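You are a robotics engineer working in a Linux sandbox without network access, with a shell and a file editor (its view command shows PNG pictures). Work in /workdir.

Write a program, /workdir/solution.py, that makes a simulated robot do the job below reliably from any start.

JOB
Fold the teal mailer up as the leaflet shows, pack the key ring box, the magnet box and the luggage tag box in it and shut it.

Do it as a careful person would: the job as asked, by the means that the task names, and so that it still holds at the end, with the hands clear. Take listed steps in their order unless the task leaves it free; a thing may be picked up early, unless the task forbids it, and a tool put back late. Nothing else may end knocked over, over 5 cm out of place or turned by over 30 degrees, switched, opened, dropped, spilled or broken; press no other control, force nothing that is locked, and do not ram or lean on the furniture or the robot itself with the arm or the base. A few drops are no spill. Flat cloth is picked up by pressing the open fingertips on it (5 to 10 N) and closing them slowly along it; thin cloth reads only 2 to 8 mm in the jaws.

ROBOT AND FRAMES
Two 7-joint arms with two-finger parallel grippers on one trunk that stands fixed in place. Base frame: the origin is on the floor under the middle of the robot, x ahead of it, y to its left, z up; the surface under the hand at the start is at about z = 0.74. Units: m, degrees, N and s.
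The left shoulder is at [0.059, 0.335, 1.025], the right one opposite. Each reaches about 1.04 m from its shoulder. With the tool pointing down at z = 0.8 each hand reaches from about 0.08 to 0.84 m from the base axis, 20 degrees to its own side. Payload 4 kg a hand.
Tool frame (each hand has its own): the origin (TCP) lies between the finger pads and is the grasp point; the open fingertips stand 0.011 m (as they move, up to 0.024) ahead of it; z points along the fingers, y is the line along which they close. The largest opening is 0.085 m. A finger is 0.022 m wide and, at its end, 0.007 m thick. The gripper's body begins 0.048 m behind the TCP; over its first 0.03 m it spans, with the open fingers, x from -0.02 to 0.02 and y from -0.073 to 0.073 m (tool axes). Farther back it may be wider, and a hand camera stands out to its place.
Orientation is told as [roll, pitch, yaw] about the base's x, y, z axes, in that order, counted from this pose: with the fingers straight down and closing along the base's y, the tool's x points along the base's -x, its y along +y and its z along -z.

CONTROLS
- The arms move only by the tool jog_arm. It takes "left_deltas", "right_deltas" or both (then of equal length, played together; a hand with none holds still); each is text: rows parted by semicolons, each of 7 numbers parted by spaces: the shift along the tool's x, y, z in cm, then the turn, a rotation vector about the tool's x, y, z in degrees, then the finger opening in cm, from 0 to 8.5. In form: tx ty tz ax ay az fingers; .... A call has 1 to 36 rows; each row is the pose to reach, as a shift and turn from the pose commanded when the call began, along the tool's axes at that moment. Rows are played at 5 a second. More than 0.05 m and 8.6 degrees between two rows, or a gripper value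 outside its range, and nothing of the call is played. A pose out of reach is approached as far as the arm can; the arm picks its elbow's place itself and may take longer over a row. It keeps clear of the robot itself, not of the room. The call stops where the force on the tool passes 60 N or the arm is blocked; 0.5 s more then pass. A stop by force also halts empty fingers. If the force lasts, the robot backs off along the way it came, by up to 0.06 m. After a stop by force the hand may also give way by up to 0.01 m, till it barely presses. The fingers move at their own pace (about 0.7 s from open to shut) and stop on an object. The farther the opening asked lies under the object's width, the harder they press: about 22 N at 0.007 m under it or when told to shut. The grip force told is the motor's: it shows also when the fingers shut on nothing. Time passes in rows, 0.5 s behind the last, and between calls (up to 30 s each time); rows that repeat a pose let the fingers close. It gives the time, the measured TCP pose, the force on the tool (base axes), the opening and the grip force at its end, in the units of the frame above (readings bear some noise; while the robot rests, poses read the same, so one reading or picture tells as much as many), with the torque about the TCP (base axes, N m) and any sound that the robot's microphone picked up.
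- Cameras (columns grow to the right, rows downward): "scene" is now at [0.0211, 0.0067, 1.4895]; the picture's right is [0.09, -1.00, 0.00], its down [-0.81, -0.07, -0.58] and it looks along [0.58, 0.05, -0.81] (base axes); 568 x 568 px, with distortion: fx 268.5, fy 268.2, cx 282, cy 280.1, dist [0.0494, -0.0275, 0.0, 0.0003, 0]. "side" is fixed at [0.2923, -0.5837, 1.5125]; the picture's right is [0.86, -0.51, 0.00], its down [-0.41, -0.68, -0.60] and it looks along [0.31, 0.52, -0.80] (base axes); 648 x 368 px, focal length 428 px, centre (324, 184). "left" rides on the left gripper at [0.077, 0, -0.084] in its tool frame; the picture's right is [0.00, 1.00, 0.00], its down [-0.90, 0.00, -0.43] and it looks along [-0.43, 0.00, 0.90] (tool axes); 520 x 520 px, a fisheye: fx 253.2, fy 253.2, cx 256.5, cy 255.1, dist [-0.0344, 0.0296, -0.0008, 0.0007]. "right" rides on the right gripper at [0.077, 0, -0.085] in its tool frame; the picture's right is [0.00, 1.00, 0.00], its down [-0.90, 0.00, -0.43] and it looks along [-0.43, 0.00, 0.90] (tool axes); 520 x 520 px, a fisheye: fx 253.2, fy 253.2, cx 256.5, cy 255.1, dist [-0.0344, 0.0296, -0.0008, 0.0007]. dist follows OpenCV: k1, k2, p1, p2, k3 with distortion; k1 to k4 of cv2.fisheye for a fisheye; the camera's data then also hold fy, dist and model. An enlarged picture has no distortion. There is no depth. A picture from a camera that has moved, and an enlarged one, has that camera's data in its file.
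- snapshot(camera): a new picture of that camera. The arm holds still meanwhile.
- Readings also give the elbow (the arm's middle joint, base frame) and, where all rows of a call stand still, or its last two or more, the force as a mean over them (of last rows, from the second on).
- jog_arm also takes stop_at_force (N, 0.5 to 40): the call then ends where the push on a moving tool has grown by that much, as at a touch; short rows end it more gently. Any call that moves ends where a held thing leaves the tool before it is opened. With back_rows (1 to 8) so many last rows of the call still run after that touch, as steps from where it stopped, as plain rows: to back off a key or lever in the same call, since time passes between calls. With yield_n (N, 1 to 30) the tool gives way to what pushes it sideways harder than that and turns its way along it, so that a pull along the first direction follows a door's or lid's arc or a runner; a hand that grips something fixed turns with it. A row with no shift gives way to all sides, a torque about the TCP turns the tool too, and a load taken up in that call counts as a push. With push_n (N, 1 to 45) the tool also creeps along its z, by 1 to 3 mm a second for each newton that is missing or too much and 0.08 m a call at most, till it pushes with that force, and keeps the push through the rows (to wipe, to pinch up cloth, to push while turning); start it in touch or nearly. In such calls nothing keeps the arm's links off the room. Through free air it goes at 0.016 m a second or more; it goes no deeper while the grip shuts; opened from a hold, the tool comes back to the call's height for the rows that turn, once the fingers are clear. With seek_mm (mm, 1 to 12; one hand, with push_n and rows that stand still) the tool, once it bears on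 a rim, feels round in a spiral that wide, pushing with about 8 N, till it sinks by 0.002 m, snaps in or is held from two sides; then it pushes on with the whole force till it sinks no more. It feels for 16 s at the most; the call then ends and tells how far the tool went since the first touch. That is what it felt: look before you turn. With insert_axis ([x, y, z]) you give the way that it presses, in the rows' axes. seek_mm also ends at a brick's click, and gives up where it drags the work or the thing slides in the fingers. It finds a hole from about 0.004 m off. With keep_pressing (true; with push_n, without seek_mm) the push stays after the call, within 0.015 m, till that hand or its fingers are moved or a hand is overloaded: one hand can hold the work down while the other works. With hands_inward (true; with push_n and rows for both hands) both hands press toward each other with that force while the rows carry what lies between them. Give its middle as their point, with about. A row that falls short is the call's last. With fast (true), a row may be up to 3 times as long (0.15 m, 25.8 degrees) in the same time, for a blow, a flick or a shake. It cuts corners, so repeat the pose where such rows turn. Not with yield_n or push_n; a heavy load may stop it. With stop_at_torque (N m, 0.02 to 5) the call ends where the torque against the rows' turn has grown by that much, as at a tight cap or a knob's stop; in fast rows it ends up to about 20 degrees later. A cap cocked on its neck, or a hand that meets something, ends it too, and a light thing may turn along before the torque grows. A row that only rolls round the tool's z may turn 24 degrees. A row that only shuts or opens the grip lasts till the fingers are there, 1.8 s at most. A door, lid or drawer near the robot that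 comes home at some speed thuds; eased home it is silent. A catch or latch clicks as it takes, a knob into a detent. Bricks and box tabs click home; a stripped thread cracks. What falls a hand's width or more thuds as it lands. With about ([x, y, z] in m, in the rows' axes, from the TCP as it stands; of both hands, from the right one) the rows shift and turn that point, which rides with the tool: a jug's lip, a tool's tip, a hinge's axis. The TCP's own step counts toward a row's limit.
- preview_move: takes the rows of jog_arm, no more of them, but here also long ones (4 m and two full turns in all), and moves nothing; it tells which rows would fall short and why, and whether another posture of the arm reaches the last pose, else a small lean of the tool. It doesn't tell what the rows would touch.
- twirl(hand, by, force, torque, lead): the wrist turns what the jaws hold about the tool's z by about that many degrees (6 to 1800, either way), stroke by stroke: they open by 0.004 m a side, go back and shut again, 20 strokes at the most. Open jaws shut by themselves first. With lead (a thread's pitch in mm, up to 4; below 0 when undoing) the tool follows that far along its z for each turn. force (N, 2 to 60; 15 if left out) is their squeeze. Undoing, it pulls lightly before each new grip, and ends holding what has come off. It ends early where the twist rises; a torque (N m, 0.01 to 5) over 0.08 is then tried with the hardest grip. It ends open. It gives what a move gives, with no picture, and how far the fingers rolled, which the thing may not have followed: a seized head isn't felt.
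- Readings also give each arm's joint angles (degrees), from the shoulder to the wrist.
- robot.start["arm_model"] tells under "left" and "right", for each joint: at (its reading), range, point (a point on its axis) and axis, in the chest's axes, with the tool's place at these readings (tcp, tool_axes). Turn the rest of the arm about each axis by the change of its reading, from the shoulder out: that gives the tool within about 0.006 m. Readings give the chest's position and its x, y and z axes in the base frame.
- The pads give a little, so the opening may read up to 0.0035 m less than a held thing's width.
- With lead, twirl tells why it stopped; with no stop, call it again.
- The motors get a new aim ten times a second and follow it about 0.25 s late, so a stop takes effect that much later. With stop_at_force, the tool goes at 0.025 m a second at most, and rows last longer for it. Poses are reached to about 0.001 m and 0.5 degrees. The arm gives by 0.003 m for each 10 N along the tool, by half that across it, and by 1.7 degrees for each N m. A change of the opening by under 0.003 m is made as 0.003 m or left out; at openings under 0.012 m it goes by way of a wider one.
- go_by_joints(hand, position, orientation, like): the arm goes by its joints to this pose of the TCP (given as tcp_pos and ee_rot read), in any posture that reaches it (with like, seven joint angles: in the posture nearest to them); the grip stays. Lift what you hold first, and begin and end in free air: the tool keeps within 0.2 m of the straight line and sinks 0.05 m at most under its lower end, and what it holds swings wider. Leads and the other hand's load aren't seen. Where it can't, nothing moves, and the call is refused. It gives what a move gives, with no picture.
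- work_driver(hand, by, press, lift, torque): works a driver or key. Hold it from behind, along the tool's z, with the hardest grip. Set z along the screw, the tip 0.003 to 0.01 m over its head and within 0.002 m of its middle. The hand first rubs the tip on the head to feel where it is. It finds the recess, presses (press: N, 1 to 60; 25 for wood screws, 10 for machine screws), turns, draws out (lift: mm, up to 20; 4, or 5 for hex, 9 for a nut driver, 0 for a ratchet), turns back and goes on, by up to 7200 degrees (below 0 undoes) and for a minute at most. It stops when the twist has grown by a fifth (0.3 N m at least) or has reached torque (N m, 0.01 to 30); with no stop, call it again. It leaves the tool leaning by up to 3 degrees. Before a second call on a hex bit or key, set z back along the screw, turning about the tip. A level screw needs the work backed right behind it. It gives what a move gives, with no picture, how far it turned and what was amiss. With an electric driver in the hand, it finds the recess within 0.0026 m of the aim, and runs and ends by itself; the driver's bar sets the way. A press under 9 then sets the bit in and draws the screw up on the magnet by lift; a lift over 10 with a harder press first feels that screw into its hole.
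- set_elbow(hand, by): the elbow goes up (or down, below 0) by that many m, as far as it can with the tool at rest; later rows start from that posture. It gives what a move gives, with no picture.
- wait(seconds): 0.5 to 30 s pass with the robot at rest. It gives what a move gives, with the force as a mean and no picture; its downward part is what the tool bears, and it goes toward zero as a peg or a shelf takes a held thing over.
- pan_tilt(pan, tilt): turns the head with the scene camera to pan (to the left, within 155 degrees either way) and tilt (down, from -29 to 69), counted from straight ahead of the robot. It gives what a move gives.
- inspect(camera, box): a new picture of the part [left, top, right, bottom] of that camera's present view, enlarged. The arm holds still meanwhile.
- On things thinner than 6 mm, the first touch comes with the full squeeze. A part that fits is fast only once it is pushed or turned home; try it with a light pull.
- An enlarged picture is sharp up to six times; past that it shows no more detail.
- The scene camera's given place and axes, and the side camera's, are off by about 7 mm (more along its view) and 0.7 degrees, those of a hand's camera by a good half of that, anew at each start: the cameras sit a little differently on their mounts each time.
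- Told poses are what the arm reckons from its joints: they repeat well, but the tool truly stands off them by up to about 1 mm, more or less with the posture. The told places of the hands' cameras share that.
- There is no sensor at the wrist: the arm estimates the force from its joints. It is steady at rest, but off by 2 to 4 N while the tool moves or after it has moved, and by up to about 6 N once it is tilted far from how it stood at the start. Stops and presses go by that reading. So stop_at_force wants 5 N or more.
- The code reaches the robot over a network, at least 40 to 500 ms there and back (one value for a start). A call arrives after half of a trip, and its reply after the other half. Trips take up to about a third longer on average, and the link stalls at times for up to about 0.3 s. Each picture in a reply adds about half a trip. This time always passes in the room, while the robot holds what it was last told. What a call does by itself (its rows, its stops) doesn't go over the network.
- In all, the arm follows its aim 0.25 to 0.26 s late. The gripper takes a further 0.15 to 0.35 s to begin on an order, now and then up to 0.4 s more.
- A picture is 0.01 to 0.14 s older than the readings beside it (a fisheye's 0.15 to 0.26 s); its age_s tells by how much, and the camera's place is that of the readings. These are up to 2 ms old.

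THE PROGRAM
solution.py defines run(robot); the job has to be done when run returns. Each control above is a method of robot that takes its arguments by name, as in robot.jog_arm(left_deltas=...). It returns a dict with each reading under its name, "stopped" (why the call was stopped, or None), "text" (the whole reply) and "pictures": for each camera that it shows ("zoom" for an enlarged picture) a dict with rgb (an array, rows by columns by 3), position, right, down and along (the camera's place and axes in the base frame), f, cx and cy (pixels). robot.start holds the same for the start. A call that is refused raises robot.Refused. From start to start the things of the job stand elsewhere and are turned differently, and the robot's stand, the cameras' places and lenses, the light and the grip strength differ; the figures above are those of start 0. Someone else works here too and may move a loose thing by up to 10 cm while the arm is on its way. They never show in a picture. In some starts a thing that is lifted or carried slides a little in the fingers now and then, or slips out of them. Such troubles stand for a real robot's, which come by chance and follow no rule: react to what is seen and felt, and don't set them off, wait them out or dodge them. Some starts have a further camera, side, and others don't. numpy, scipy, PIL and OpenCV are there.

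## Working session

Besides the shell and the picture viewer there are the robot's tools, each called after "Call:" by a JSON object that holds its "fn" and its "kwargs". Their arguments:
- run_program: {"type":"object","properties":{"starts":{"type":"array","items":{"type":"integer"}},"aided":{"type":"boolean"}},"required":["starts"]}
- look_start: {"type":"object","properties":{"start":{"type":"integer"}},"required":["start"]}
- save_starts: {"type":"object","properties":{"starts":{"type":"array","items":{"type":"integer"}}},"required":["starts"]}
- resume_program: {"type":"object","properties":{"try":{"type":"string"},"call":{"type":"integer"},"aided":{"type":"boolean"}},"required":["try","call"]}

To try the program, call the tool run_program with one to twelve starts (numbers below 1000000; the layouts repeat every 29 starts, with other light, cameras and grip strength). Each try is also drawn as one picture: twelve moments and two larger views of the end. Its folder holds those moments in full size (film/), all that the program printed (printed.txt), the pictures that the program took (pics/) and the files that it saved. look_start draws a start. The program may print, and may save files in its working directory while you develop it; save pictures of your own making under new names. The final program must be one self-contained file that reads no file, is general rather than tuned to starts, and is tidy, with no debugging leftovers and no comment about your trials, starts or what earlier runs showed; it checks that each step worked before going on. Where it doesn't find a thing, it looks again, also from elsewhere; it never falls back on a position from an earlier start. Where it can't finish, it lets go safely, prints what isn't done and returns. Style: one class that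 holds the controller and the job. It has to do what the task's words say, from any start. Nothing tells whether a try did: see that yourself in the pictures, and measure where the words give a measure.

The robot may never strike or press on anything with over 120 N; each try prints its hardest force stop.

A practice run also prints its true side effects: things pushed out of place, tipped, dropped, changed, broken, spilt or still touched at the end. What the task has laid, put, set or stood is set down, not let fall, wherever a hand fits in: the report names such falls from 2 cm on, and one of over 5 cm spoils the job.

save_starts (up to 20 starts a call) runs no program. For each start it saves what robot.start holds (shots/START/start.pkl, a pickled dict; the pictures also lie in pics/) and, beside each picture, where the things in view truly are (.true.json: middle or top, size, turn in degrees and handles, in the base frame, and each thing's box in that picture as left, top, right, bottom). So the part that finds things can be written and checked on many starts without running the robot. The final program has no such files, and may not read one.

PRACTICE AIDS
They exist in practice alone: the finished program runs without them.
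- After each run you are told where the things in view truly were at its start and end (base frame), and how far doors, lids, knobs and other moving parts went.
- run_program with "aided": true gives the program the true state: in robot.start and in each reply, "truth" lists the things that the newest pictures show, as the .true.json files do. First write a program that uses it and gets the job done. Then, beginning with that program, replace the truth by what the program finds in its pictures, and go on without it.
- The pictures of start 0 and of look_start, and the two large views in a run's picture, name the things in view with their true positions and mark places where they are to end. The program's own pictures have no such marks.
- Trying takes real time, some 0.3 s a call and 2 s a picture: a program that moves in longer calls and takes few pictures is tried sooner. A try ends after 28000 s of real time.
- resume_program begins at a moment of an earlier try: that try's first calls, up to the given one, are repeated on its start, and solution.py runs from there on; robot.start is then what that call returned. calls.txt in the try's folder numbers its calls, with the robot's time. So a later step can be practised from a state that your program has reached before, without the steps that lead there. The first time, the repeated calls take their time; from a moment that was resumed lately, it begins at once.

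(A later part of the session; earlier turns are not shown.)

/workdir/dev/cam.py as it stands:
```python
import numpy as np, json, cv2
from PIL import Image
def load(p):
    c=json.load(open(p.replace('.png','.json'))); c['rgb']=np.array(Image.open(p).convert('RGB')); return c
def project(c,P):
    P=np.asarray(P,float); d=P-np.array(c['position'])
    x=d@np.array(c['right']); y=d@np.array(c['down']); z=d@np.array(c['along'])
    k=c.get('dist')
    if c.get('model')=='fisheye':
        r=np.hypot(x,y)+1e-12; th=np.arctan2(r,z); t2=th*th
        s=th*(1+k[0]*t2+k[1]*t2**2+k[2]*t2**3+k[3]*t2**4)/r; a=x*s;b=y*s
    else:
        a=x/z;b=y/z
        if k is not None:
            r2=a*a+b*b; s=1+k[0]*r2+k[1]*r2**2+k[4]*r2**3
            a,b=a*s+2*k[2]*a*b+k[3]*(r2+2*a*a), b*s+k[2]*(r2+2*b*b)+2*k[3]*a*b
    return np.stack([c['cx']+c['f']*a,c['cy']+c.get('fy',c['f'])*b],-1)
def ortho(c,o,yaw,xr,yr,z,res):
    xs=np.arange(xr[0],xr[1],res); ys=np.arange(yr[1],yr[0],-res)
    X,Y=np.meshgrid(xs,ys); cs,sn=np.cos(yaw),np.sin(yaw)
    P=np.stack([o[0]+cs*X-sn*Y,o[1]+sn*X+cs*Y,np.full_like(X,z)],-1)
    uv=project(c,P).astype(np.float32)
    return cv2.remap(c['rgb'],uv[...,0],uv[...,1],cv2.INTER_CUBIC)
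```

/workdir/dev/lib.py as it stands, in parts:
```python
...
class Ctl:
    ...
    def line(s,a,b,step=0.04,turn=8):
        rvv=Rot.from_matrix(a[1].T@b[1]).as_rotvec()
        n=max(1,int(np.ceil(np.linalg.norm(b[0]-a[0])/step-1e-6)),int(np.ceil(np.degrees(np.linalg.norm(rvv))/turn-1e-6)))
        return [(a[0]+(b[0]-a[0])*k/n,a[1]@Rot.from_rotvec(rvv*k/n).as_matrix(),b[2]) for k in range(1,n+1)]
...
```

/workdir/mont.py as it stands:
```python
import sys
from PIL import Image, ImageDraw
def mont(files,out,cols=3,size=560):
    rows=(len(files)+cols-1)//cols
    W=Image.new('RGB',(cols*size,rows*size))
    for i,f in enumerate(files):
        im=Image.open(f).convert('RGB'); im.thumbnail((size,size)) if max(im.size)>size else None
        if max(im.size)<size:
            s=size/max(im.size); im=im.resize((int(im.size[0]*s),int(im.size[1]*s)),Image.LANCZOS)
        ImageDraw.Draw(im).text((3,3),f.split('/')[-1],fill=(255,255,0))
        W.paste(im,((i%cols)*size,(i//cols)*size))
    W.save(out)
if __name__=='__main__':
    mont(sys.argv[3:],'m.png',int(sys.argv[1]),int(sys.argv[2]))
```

Call:
{"fn": "resume_program", "kwargs": {"try": "040_start8", "call": 322, "aided": true}}

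```text
start 8: the program crashed; ended at 621 s after 11 calls; force stops 0; side effects: none; picture: runs/041_start8/film.png
truly, at the start (base frame, m): teal mailer middle [0.459, 0.048, 0.741], turned -89.0 degrees; key ring box middle [0.623, 0.255, 0.748], turned -148.0 degrees; teal mailer inside top [0.463, 0.048, 0.743], turned -89.0 degrees; magnet box middle [0.521, -0.246, 0.748], turned -138.0 degrees; luggage tag box middle [0.626, 0.408, 0.748], turned 128.0 degrees; teal mailer right back ear middle [0.543, -0.068, 0.741], turned to 0.0 degrees (shut 90.0, open 0.0); teal mailer right wall top middle [0.462, -0.117, 0.741], turned to -0.0 degrees (shut 90.0, open 0.0); teal mailer right outer wall middle [0.461, -0.082, 0.741], turned to -0.0 degrees (shut 90.0, open 0.0); teal mailer right inner wall middle [0.463, -0.151, 0.741], turned to -0.0 degrees (shut 90.0, open 0.0); teal mailer right lid wing middle [0.625, -0.059, 0.741], turned to 0.0 degrees (shut 90.0, open 0.0); teal mailer back wall middle [0.542, 0.049, 0.741], turned to -0.0 degrees (shut 90.0, open 0.0); teal mailer right front ear middle [0.38, -0.071, 0.741], turned to -0.0 degrees (shut 90.0, open 0.0); teal mailer lid middle [0.623, 0.051, 0.741], turned to -0.0 degrees (shut 90.0, open 0.0); teal mailer front wall middle [0.376, 0.046, 0.741], turned to 0.0 degrees (shut 90.0, open 0.0); teal mailer left inner wall middle [0.455, 0.247, 0.741], turned to -0.0 degrees (shut 90.0, open 0.0); teal mailer tuck flap middle [0.701, 0.052, 0.741], turned to -0.0 degrees (shut 90.0, open 0.0)
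truly, at the end (base frame, m): teal mailer middle [0.483, -0.007, 0.741], turned -91.0 degrees; key ring box middle [0.484, -0.057, 0.751], turned 89.0 degrees; teal mailer inside top [0.487, -0.007, 0.743], turned -91.0 degrees; magnet box middle [0.486, -0.005, 0.759], turned -91.0 degrees; luggage tag box middle [0.629, 0.405, 0.748], turned 127.0 degrees; teal mailer left wall top middle [0.485, 0.088, 0.805], turned to 83.9 degrees (shut 90.0, open 0.0); teal mailer left lid wing middle [0.486, 0.08, 0.779], turned to 89.9 degrees (shut 90.0, open 0.0); teal mailer left outer wall middle [0.485, 0.091, 0.773], turned to 89.6 degrees (shut 90.0, open 0.0); teal mailer left inner wall middle [0.485, 0.084, 0.775], turned to 95.4 degrees (shut 90.0, open 0.0); teal mailer left front ear middle [0.456, 0.088, 0.772], turned to 89.4 degrees (shut 90.0, open 0.0); teal mailer lid middle [0.484, -0.007, 0.802], turned to 91.3 degrees (shut 90.0, open 0.0); teal mailer tuck flap middle [0.435, -0.007, 0.772], turned to 88.3 degrees (shut 90.0, open 0.0); teal mailer back wall middle [0.534, -0.008, 0.773], turned to 91.2 degrees (shut 90.0, open 0.0); teal mailer front wall middle [0.432, -0.007, 0.773], turned to 89.2 degrees (shut 90.0, open 0.0); teal mailer right wall top middle [0.482, -0.103, 0.804], turned to 94.0 degrees (shut 90.0, open 0.0); teal mailer right outer wall middle [0.482, -0.106, 0.773], turned to 89.6 degrees (shut 90.0, open 0.0)
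truly, parts that move: teal mailer right back ear turns from 90 (shut) to 0 (open) degrees: 0 at the start, 0 to 0 on the way, 0 at the end; teal mailer right wall top turns from 90 (shut) to 0 (open) degrees: -0 at the start, -0 to 94 on the way, 94 at the end; teal mailer right outer wall turns from 90 (shut) to 0 (open) degrees: -0 at the start, -0 to 89.6 on the way, 89.6 at the end; teal mailer right inner wall turns from 90 (shut) to 0 (open) degrees: -0 at the start, -0 to 85.4 on the way, 85.4 at the end; teal mailer right lid wing turns from 90 (shut) to 0 (open) degrees: 0 at the start, 0 to 89.2 on the way, 89.2 at the end; teal mailer back wall turns from 90 (shut) to 0 (open) degrees: -0 at the start, -0 to 91.2 on the way, 91.2 at the end; teal mailer right front ear turns from 90 (shut) to 0 (open) degrees: -0 at the start, -0 to -0 on the way, -0 at the end; teal mailer lid turns from 90 (shut) to 0 (open) degrees: -0 at the start, -39 to 91.5 on the way, 91.3 at the end
85 | fw=90 lfe=90 liw=95 llw=90 low=90 lwt=84 l=83 riw=85 rlw=89 rwt=94 tf=96 | d [ 0. -1.] -91.0 0 | [ 24.9 -52.9  72.7] [1.1 2.  2.1]
touch | fw=89 lfe=90 liw=95 llw=90 low=90 lwt=84 l=92 riw=85 rlw=89 rwt=94 tf=88 | d [ 0. -1.] -91.0 0 | [ 24.8 -52.   61.8] [-2.2 -0.5  2.5]
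press | fw=89 lfe=90 liw=95 llw=90 low=90 lwt=84 l=92 riw=85 rlw=89 rwt=94 tf=88 | d [ 0. -1.] -91.0 0 | [ 24.8 -48.7  59.8] [ 2.2 -3.6 11.9]
off | fw=89 lfe=90 liw=95 llw=90 low=90 lwt=84 l=91 riw=85 rlw=89 rwt=94 tf=88 | d [ 0. -1.] -91.0 0 | [ 24.9 -51.6 112.7] [ 0.1 -0.3 -1.6]
SHORT left 11 1 [-27  49 -52 107   5  30  76] [ 0.5 -1.6 -0.4] 384]
left joints allow a turn about the tool's z of: [150.0, -310.0]
chest position: [-0.0, -0.0002, 1.0249]
chest axes: [[1.0, 0.0, 0.0], [0.0, 1.0, 0.0], [0.0, 0.0, 1.0]]
head pan, tilt: [0.3, 55.0]
Traceback (most recent call last):
  File "solution.py", line 349, in run
    c.go(right=c.sided(h,(220,-40,150),200,10,0,45)); c.rise('left',50); c.go(left=c.sided('left',(220,-40,150),200,10,0,45))
                                                      ~~~~~~^^^^^^^^^^^
  File "solution.py", line 126, in rise
    s.go(**{h:s.shift(h,(0,0,d),w)}); s.free(h)
    ~~~~^^^^^^^^^^^^^^^^^^^^^^^^^^^^
  File "solution.py", line 64, in go
    return s.play({h:s.through(h,p if isinstance(p,list) else [p],step,turn) for h,p in hands.items()},**opts)
           ~~~~~~^^^^^^^^^^^^^^^^^^^^^^^^^^^^^^^^^^^^^^^^^^^^^^^^^^^^^^^^^^^^^^^^^^^^^^^^^^^^^^^^^^^^^^^^^^^^^
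  File "solution.py", line 53, in play
    print('SHORT',h,round(e),round(a),s.q(h),s.F(h),r['text'][-200:]); raise RuntimeError('short')
                                                                       ^^^^^^^^^^^^^^^^^^^^^^^^^^^
RuntimeError: short
```

```bash
cd /workdir && python3 mont.py 2 500 $(ls runs/040_start8/pics/*zoom.png | tail -1) $(ls runs/041_start8/pics/*zoom.png | tail -1)
```

```text
(no output)
```

View /workdir/m.png

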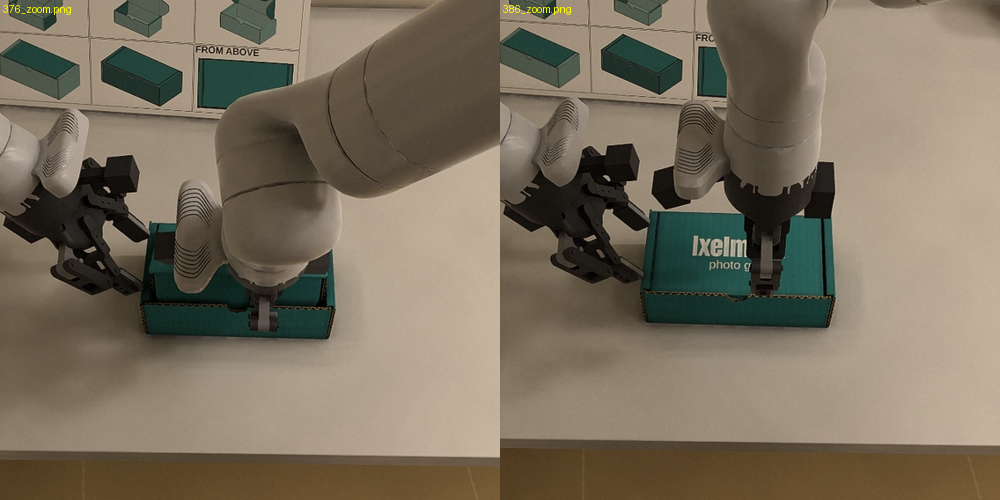

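```bash
cd /workdir && python3 - <<'E'
from PIL import Image, ImageDraw
import json
W=Image.new('RGB',(5*380,4*230))
for i in range(20):
    im=Image.open(f'shots/{i}/pics/000_scene.png').convert('RGB').crop((40,120,528,415)).resize((380,230),Image.LANCZOS)
    ImageDraw.Draw(im).text((3,3),str(i),fill=(255,0,0)); W.paste(im,((i%5)*380,(i//5)*230))
    t=json.load(open(f'shots/{i}/pics/000_scene.true.json')); t=t if isinstance(t,list) else t['things']
    c=json.load(open(f'shots/{i}/pics/000_scene.json'))
    d={x['name']:x for x in t}
    f=lambda n:(d[n]['centre'][:2],d[n]['yaw']) if n in d else None
    print(i,d['teal mailer']['foot_top_z'],f('teal mailer'),f('key ring box'),f('luggage tag box'),f('magnet box'),[round(v,2) for v in c['position']],round(c['f']))
W.save('m.png')
E
```

```text
0 [0.74, 0.743] ([0.482, 0.027], -158.0) ([0.447, 0.402], 144.0) ([0.432, 0.211], 97.0) ([0.364, -0.301], -93.0) [0.02, 0.01, 1.49] 268
1 [0.74, 0.743] ([0.402, 0.045], -101.0) ([0.577, 0.301], 62.0) ([0.392, 0.361], 160.0) ([0.615, -0.296], 54.0) [0.0, 0.0, 1.47] 261
2 [0.74, 0.743] ([0.644, -0.041], 87.0) ([0.423, 0.403], 22.0) ([0.708, 0.412], -140.0) ([0.487, -0.322], -30.0) [0.02, 0.0, 1.49] 262
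3 [0.74, 0.743] ([0.438, -0.028], -101.0) ([0.567, 0.245], 93.0) ([0.644, 0.149], 118.0) ([0.666, -0.282], -166.0) [0.02, 0.01, 1.49] 266
4 [0.74, 0.743] ([0.449, -0.073], -96.0) ([0.404, 0.285], 177.0) ([0.622, 0.2], -163.0) ([0.52, -0.327], 158.0) [0.03, 0.0, 1.5] 282
5 [0.74, 0.743] ([0.399, -0.108], -57.0) ([0.595, 0.284], -68.0) ([0.553, 0.162], -107.0) ([0.616, -0.29], -74.0) [0.0, -0.01, 1.47] 260
6 [0.74, 0.743] ([0.429, 0.141], -45.0) ([0.484, 0.471], -88.0) ([0.286, 0.432], 11.0) ([0.372, -0.151], 33.0) [0.01, 0.02, 1.48] 297
7 [0.74, 0.743] ([0.525, 0.054], 119.0) ([0.353, 0.455], 94.0) ([0.445, 0.332], -98.0) ([0.386, -0.23], -1.0) [0.01, 0.02, 1.48] 298
8 [0.74, 0.743] ([0.459, 0.048], -89.0) ([0.623, 0.255], -148.0) ([0.626, 0.408], 128.0) ([0.521, -0.246], -138.0) [0.02, 0.0, 1.49] 261
9 [0.74, 0.743] ([0.54, 0.046], 1.0) ([0.409, 0.373], -13.0) ([0.546, 0.456], -87.0) ([0.349, -0.164], -35.0) [0.02, 0.01, 1.49] 266
10 [0.74, 0.743] ([0.297, -0.045], -99.0) ([0.565, 0.152], -99.0) ([0.436, 0.388], 78.0) ([0.537, -0.365], -167.0) [0.01, 0.0, 1.48] 259
11 [0.74, 0.743] ([0.461, 0.021], -139.0) ([0.431, 0.217], 100.0) ([0.281, 0.147], -136.0) ([0.317, -0.347], -154.0) [0.0, -0.01, 1.47] 267
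12 [0.74, 0.743] ([0.323, 0.006], -105.0) ([0.27, 0.241], 58.0) ([0.419, 0.384], -60.0) ([0.506, -0.343], 104.0) [0.0, -0.0, 1.47] 261
13 [0.74, 0.743] ([0.529, 0.008], 100.0) ([0.313, 0.26], -104.0) ([0.364, 0.453], -5.0) ([0.432, -0.22], 123.0) [0.02, 0.02, 1.49] 281
14 [0.74, 0.743] ([0.436, 0.109], 165.0) ([0.413, 0.448], 12.0) ([0.535, 0.386], -14.0) ([0.288, -0.256], 82.0) [0.01, 0.01, 1.48] 261
15 [0.74, 0.743] ([0.461, 0.105], -75.0) ([0.477, 0.499], 26.0) ([0.553, 0.352], 59.0) ([0.604, -0.157], 141.0) [0.03, 0.02, 1.5] 261
16 [0.74, 0.743] ([0.427, -0.001], -110.0) ([0.327, 0.338], 32.0) ([0.63, 0.209], 90.0) ([0.366, -0.366], 10.0) [0.01, 0.0, 1.47] 267
17 [0.74, 0.743] ([0.592, -0.012], -152.0) ([0.48, 0.304], -13.0) ([0.678, 0.289], -40.0) ([0.47, -0.336], -5.0) [0.03, 0.01, 1.5] 261
18 [0.74, 0.743] ([0.445, 0.181], -104.0) ([0.457, 0.474], 166.0) ([0.648, 0.447], -160.0) ([0.513, -0.183], 179.0) [0.02, 0.02, 1.49] 262
19 [0.74, 0.743] ([0.545, 0.008], -27.0) ([0.495, 0.381], 173.0) ([0.628, 0.391], 45.0) ([0.369, -0.269], 130.0) [0.01, 0.01, 1.48] 291
```

View /workdir/m.png

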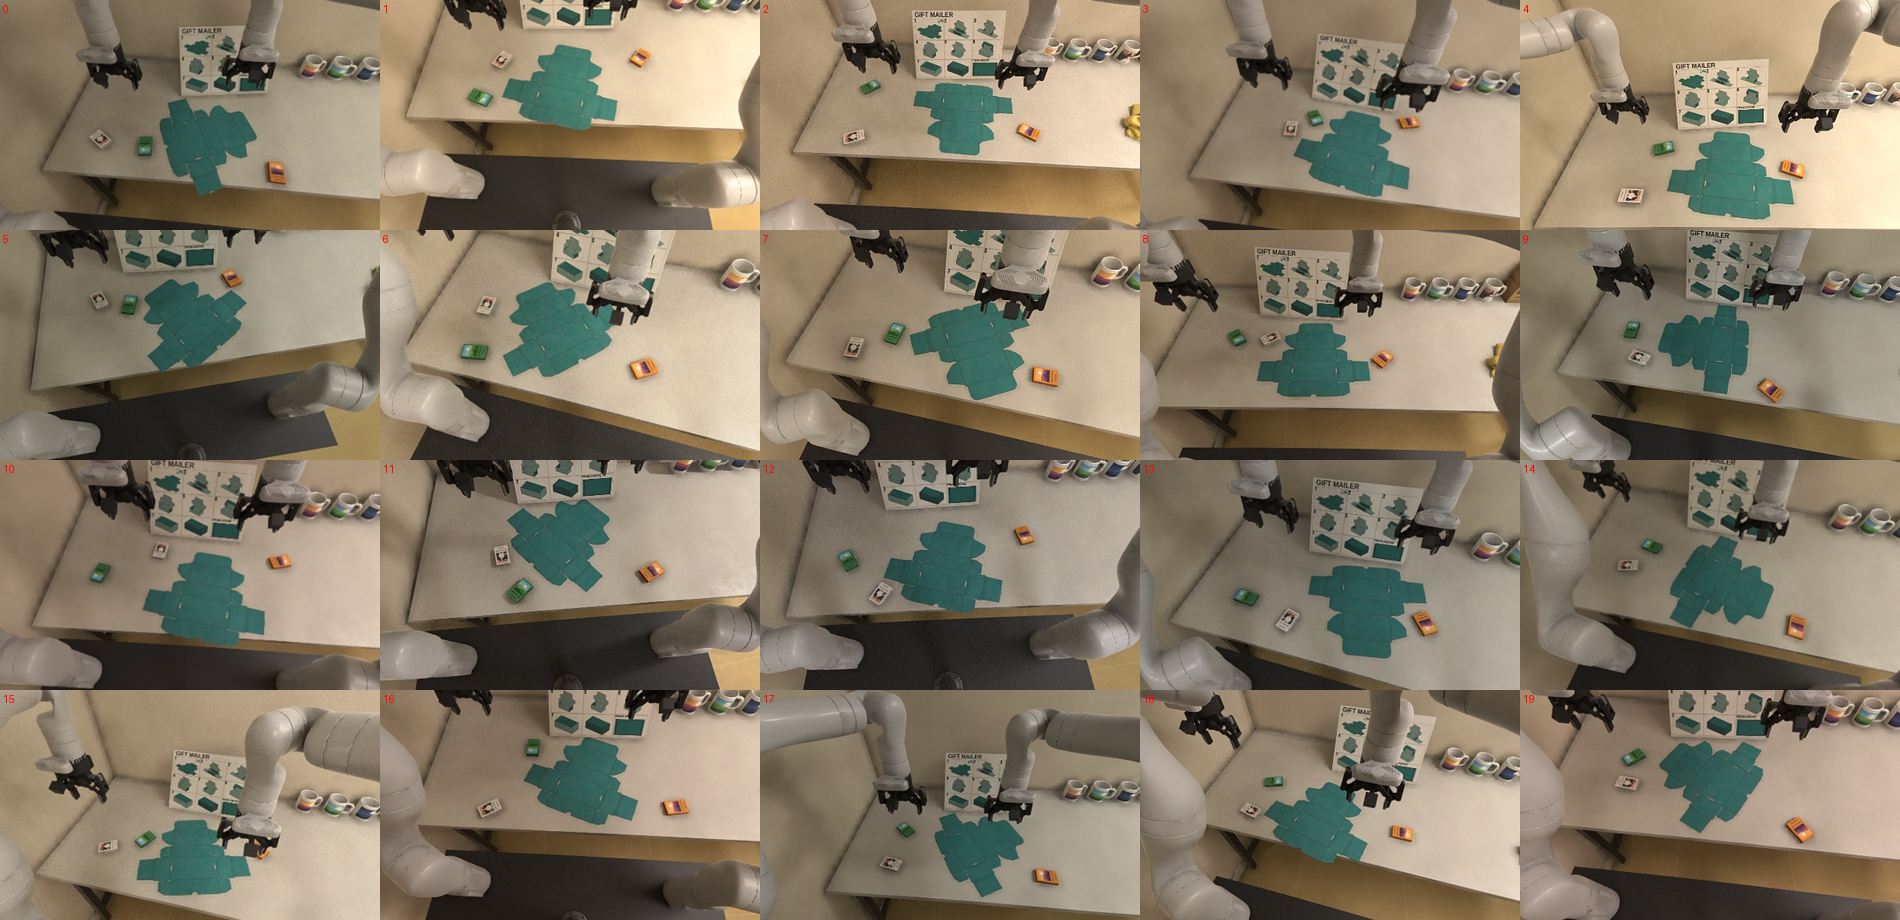

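```bash
cd /workdir && python3 - <<'E'
import sys; sys.path.insert(0,'dev')
from cam import *
T=[]
for i in [0,1,3,5,6,10,11,12,14,15,17,18]:
    c=load(f'shots/{i}/pics/000_scene.png')
    im=ortho(c,(0,0),-np.pi/2,(-0.95,0.8),(0.1,1.05),0.74,0.004).copy()
    for y in np.arange(-0.8,0.9,0.2): cv2.line(im,(int((0.95-y)/0.004),0),(int((0.95-y)/0.004),6 if abs(y)>0.01 else 20),(255,0,0),1)
    for x in np.arange(0.2,1.05,0.2): cv2.line(im,(0,int((1.05-x)/0.004)),(8,int((1.05-x)/0.004)),(255,0,0),1)
    for y in (0.385,-0.385): cv2.line(im,(int((0.95-y)/0.004),0),(int((0.95-y)/0.004),300),(0,0,255),1)
    cv2.putText(im,str(i),(10,20),0,0.6,(255,255,0),2); T.append(im)
Image.fromarray(np.vstack([np.hstack(T[i:i+3]) for i in range(0,12,3)])).save('m.png')
E
```

```text
(no output)
```

View /workdir/m.png

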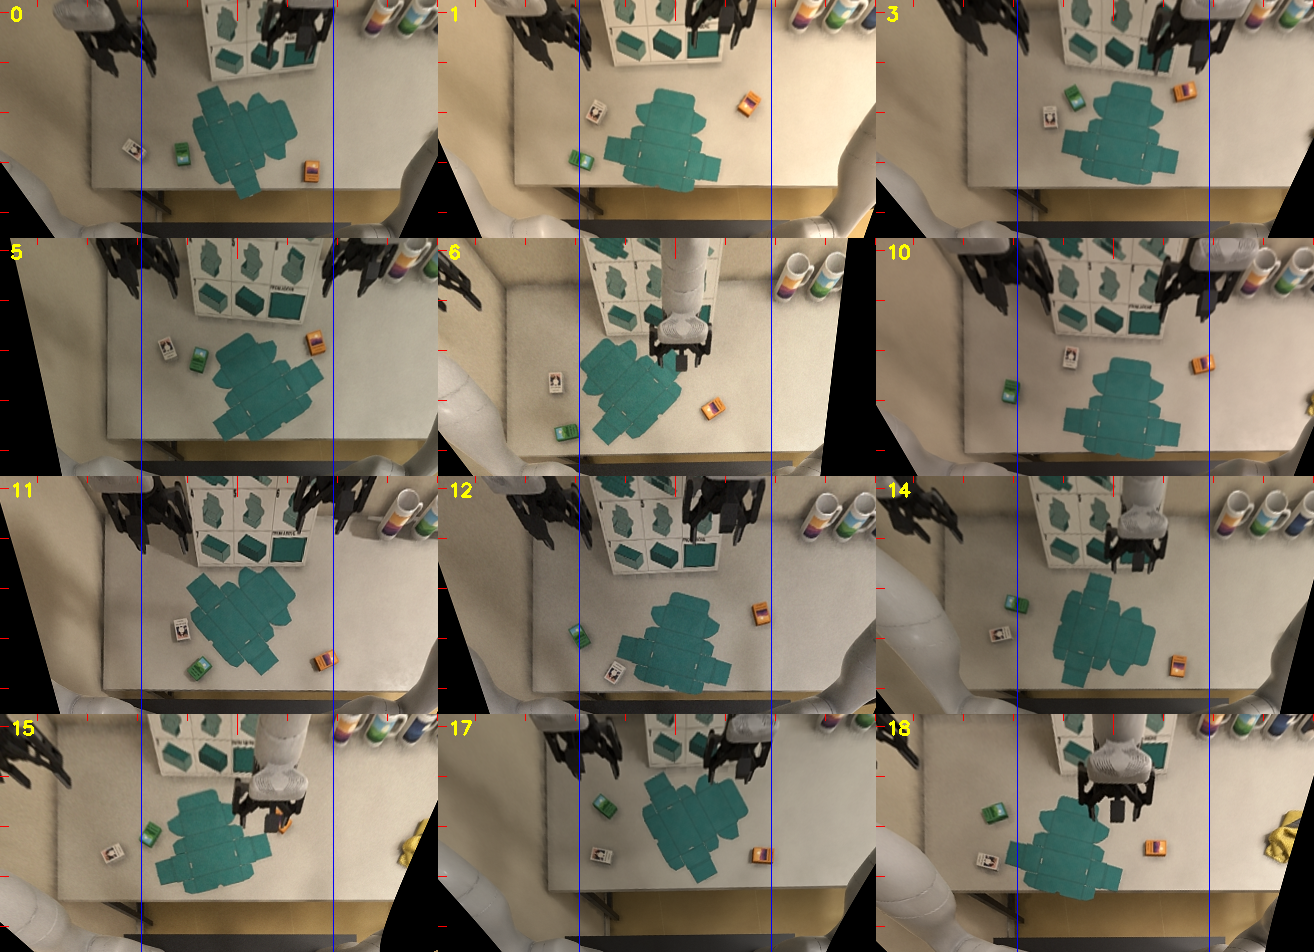

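```bash
cd /workdir; cat $(ls runs/041_start8/pics/*zoom.json | tail -1); echo; cat $(ls runs/041_start8/pics/*scene.json | tail -1); echo; cat $(ls runs/033_start8/pics/*right.json | tail -1); echo; for f in runs/033_start8/pics/*zoom.json; do python3 -c "
import json,sys; c=json.load(open('$f')); print(c['along'],c['f'],c['cx'],c['cy'])"; done | tail -3; python3 - <<'E'
import pickle
s=pickle.load(open('shots/0/start.pkl','rb')); print(s.keys()); print({k:(v if k!='rgb' else v.shape) for k,v in s['pictures']['left'].items()})
import sys; sys.path.insert(0,'dev')
from cam import *
for i in range(0,20,2):
    c=load(f'shots/{i}/pics/000_scene.png'); t=json.load(open(f'shots/{i}/pics/000_scene.true.json')); t=t if isinstance(t,list) else t['things']; d={x['name']:x for x in t}
    def col(x,y,z=0.74,r=0.012): return np.median(ortho(c,(x,y),0,(-r,r),(-r,r),z,0.003).reshape(-1,3),0)
    m=d['teal mailer']['centre']; T=col(0.42,-0.45)
    print(i,T,'teal',np.round(col(*m[:2])/T,2),'far',np.round(col(0.6,0.5)/T,2),'wall',np.round(col(0.55,0.85)/T,2),'floor',np.round(col(0.17,-0.2,r=0.005)/T,2),[np.round(col(*d[n]['centre'][:2],0.756,0.024)/T,2) for n in('key ring box','luggage tag box','magnet box') if n in d])
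E
```

```text
{"position": [0.0202, 0.0004, 1.4887], "right": [0.0054, -1.0, 0.0], "down": [-0.8187, -0.0044, -0.5742], "along": [0.5742, 0.0031, -0.8187], "f": 876.6, "cx": 274.0, "cy": 274.3, "age_s": 0.029}
{"position": [0.0202, 0.0005, 1.4887], "right": [0.0054, -1.0, 0.0], "down": [-0.8187, -0.0044, -0.5742], "along": [0.5742, 0.0031, -0.8187], "f": 261.4, "cx": 282.0, "cy": 280.1, "fy": 261.1, "dist": [0.0494, -0.0275, 0.0, 0.0003, 0], "model": "radial", "age_s": 0.039}
{"position": [0.4482, -0.0188, 0.9317], "right": [0.9848, -0.018, 0.1727], "down": [-0.0913, -0.8999, 0.4264], "along": [0.1477, -0.4357, -0.8879], "f": 253.2, "cx": 256.5, "cy": 255.1, "fy": 253.2, "dist": [-0.0344, 0.0296, -0.0008, 0.0007], "model": "fisheye", "age_s": 0.191}
[0.5743, 0.0031, -0.8187] 876.6 287.2 274.3
[0.1486, -0.4354, -0.8879] 1399.1 274.6 429.3
[0.5739, 0.0031, -0.8189] 1350.4 288.8 269.0
dict_keys(['stopped', 'text', 't', 'left_tcp_pos', 'left_ee_rot', 'left_wrist_force', 'left_ft_torque', 'left_opening', 'left_finger_force', 'left_joint angles', 'left_elbow', 'right_tcp_pos', 'right_ee_rot', 'right_wrist_force', 'right_ft_torque', 'right_opening', 'right_finger_force', 'right_joint angles', 'right_elbow', 'chest position', 'chest axes', 'head pan, tilt', 'pictures', 'arm_model'])
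{'position': array([0.4034, 0.2527, 1.1177]), 'right': array([ 5.e-04,  1.e+00, -3.e-04]), 'down': array([ 9.030e-01, -4.000e-04,  4.296e-01]), 'along': array([ 4.296e-01, -4.000e-04, -9.030e-01]), 'f': 253.2, 'cx': 256.5, 'cy': 255.1, 'fy': 253.2, 'dist': array([-0.0344,  0.0296, -0.0008,  0.0007]), 'model': 'fisheye', 'age_s': 0.252, 'rgb': (520, 520, 3)}
0 [180. 168. 148.] teal [0.24 0.54 0.55] far [0.66 0.63 0.59] wall [0.69 0.65 0.58] floor [0.7  0.61 0.43] [array([0.65, 0.6 , 0.58]), array([0.31, 0.48, 0.32]), array([0.89, 0.61, 0.52])]
2 [237. 213. 185.] teal [0.27 0.55 0.57] far [0.7  0.69 0.65] wall [0.71 0.68 0.61] floor [0.73 0.65 0.49] [array([0.74, 0.72, 0.7 ]), array([0.3 , 0.49, 0.33]), array([0.89, 0.58, 0.44])]
4 [254. 229. 195.] teal [0.26 0.55 0.57] far [0.7  0.68 0.65] wall [0.78 0.75 0.68] floor [0.74 0.65 0.46] [array([0.69, 0.67, 0.67]), array([0.4 , 0.55, 0.39]), array([0.87, 0.57, 0.5 ])]
6 [230.  214.5 189. ] teal [0.25 0.53 0.54] far [0.72 0.7  0.66] wall [0.83 0.79 0.73] floor [0.63 0.54 0.37] [array([0.74, 0.67, 0.63]), array([0.39, 0.52, 0.35]), array([0.87, 0.6 , 0.49])]
8 [203. 185. 164.] teal [0.25 0.52 0.54] far [0.65 0.62 0.58] wall [0.81 0.82 0.84] floor [0.66 0.56 0.39] [array([0.58, 0.57, 0.55]), array([0.4 , 0.55, 0.47]), array([0.87, 0.62, 0.52])]
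10 [198. 179. 161.] teal [0.26 0.55 0.57] far [0.65 0.63 0.6 ] wall [0.67 0.63 0.56] floor [0.61 0.53 0.37] [array([0.69, 0.67, 0.66]), array([0.26, 0.44, 0.29]), array([0.91, 0.6 , 0.51])]
12 [174. 163. 150.] teal [0.26 0.56 0.59] far [0.68 0.66 0.64] wall [0.77 0.72 0.66] floor [0.66 0.56 0.4 ] [array([0.79, 0.77, 0.76]), array([0.42, 0.6 , 0.47]), array([0.89, 0.56, 0.44])]
14 [182. 170. 151.] teal [0.22 0.48 0.49] far [0.62 0.59 0.56] wall [0.87 0.88 0.92] floor [0.62 0.53 0.38] [array([0.61, 0.57, 0.56]), array([0.3 , 0.47, 0.29]), array([0.88, 0.57, 0.5 ])]
16 [202.  180.5 160. ] teal [0.25 0.51 0.52] far [0.66 0.63 0.59] wall [0.84 0.85 0.88] floor [0.62 0.54 0.39] [array([0.66, 0.61, 0.58]), array([0.42, 0.45, 0.39]), array([1.09, 0.79, 0.59])]
18 [220. 203. 183.] teal [0.23 0.5  0.51] far [0.62 0.6  0.57] wall [0.79 0.79 0.81] floor [0.7  0.62 0.45] [array([0.62, 0.58, 0.55]), array([0.39, 0.57, 0.43]), array([0.95, 0.73, 0.53])]
```

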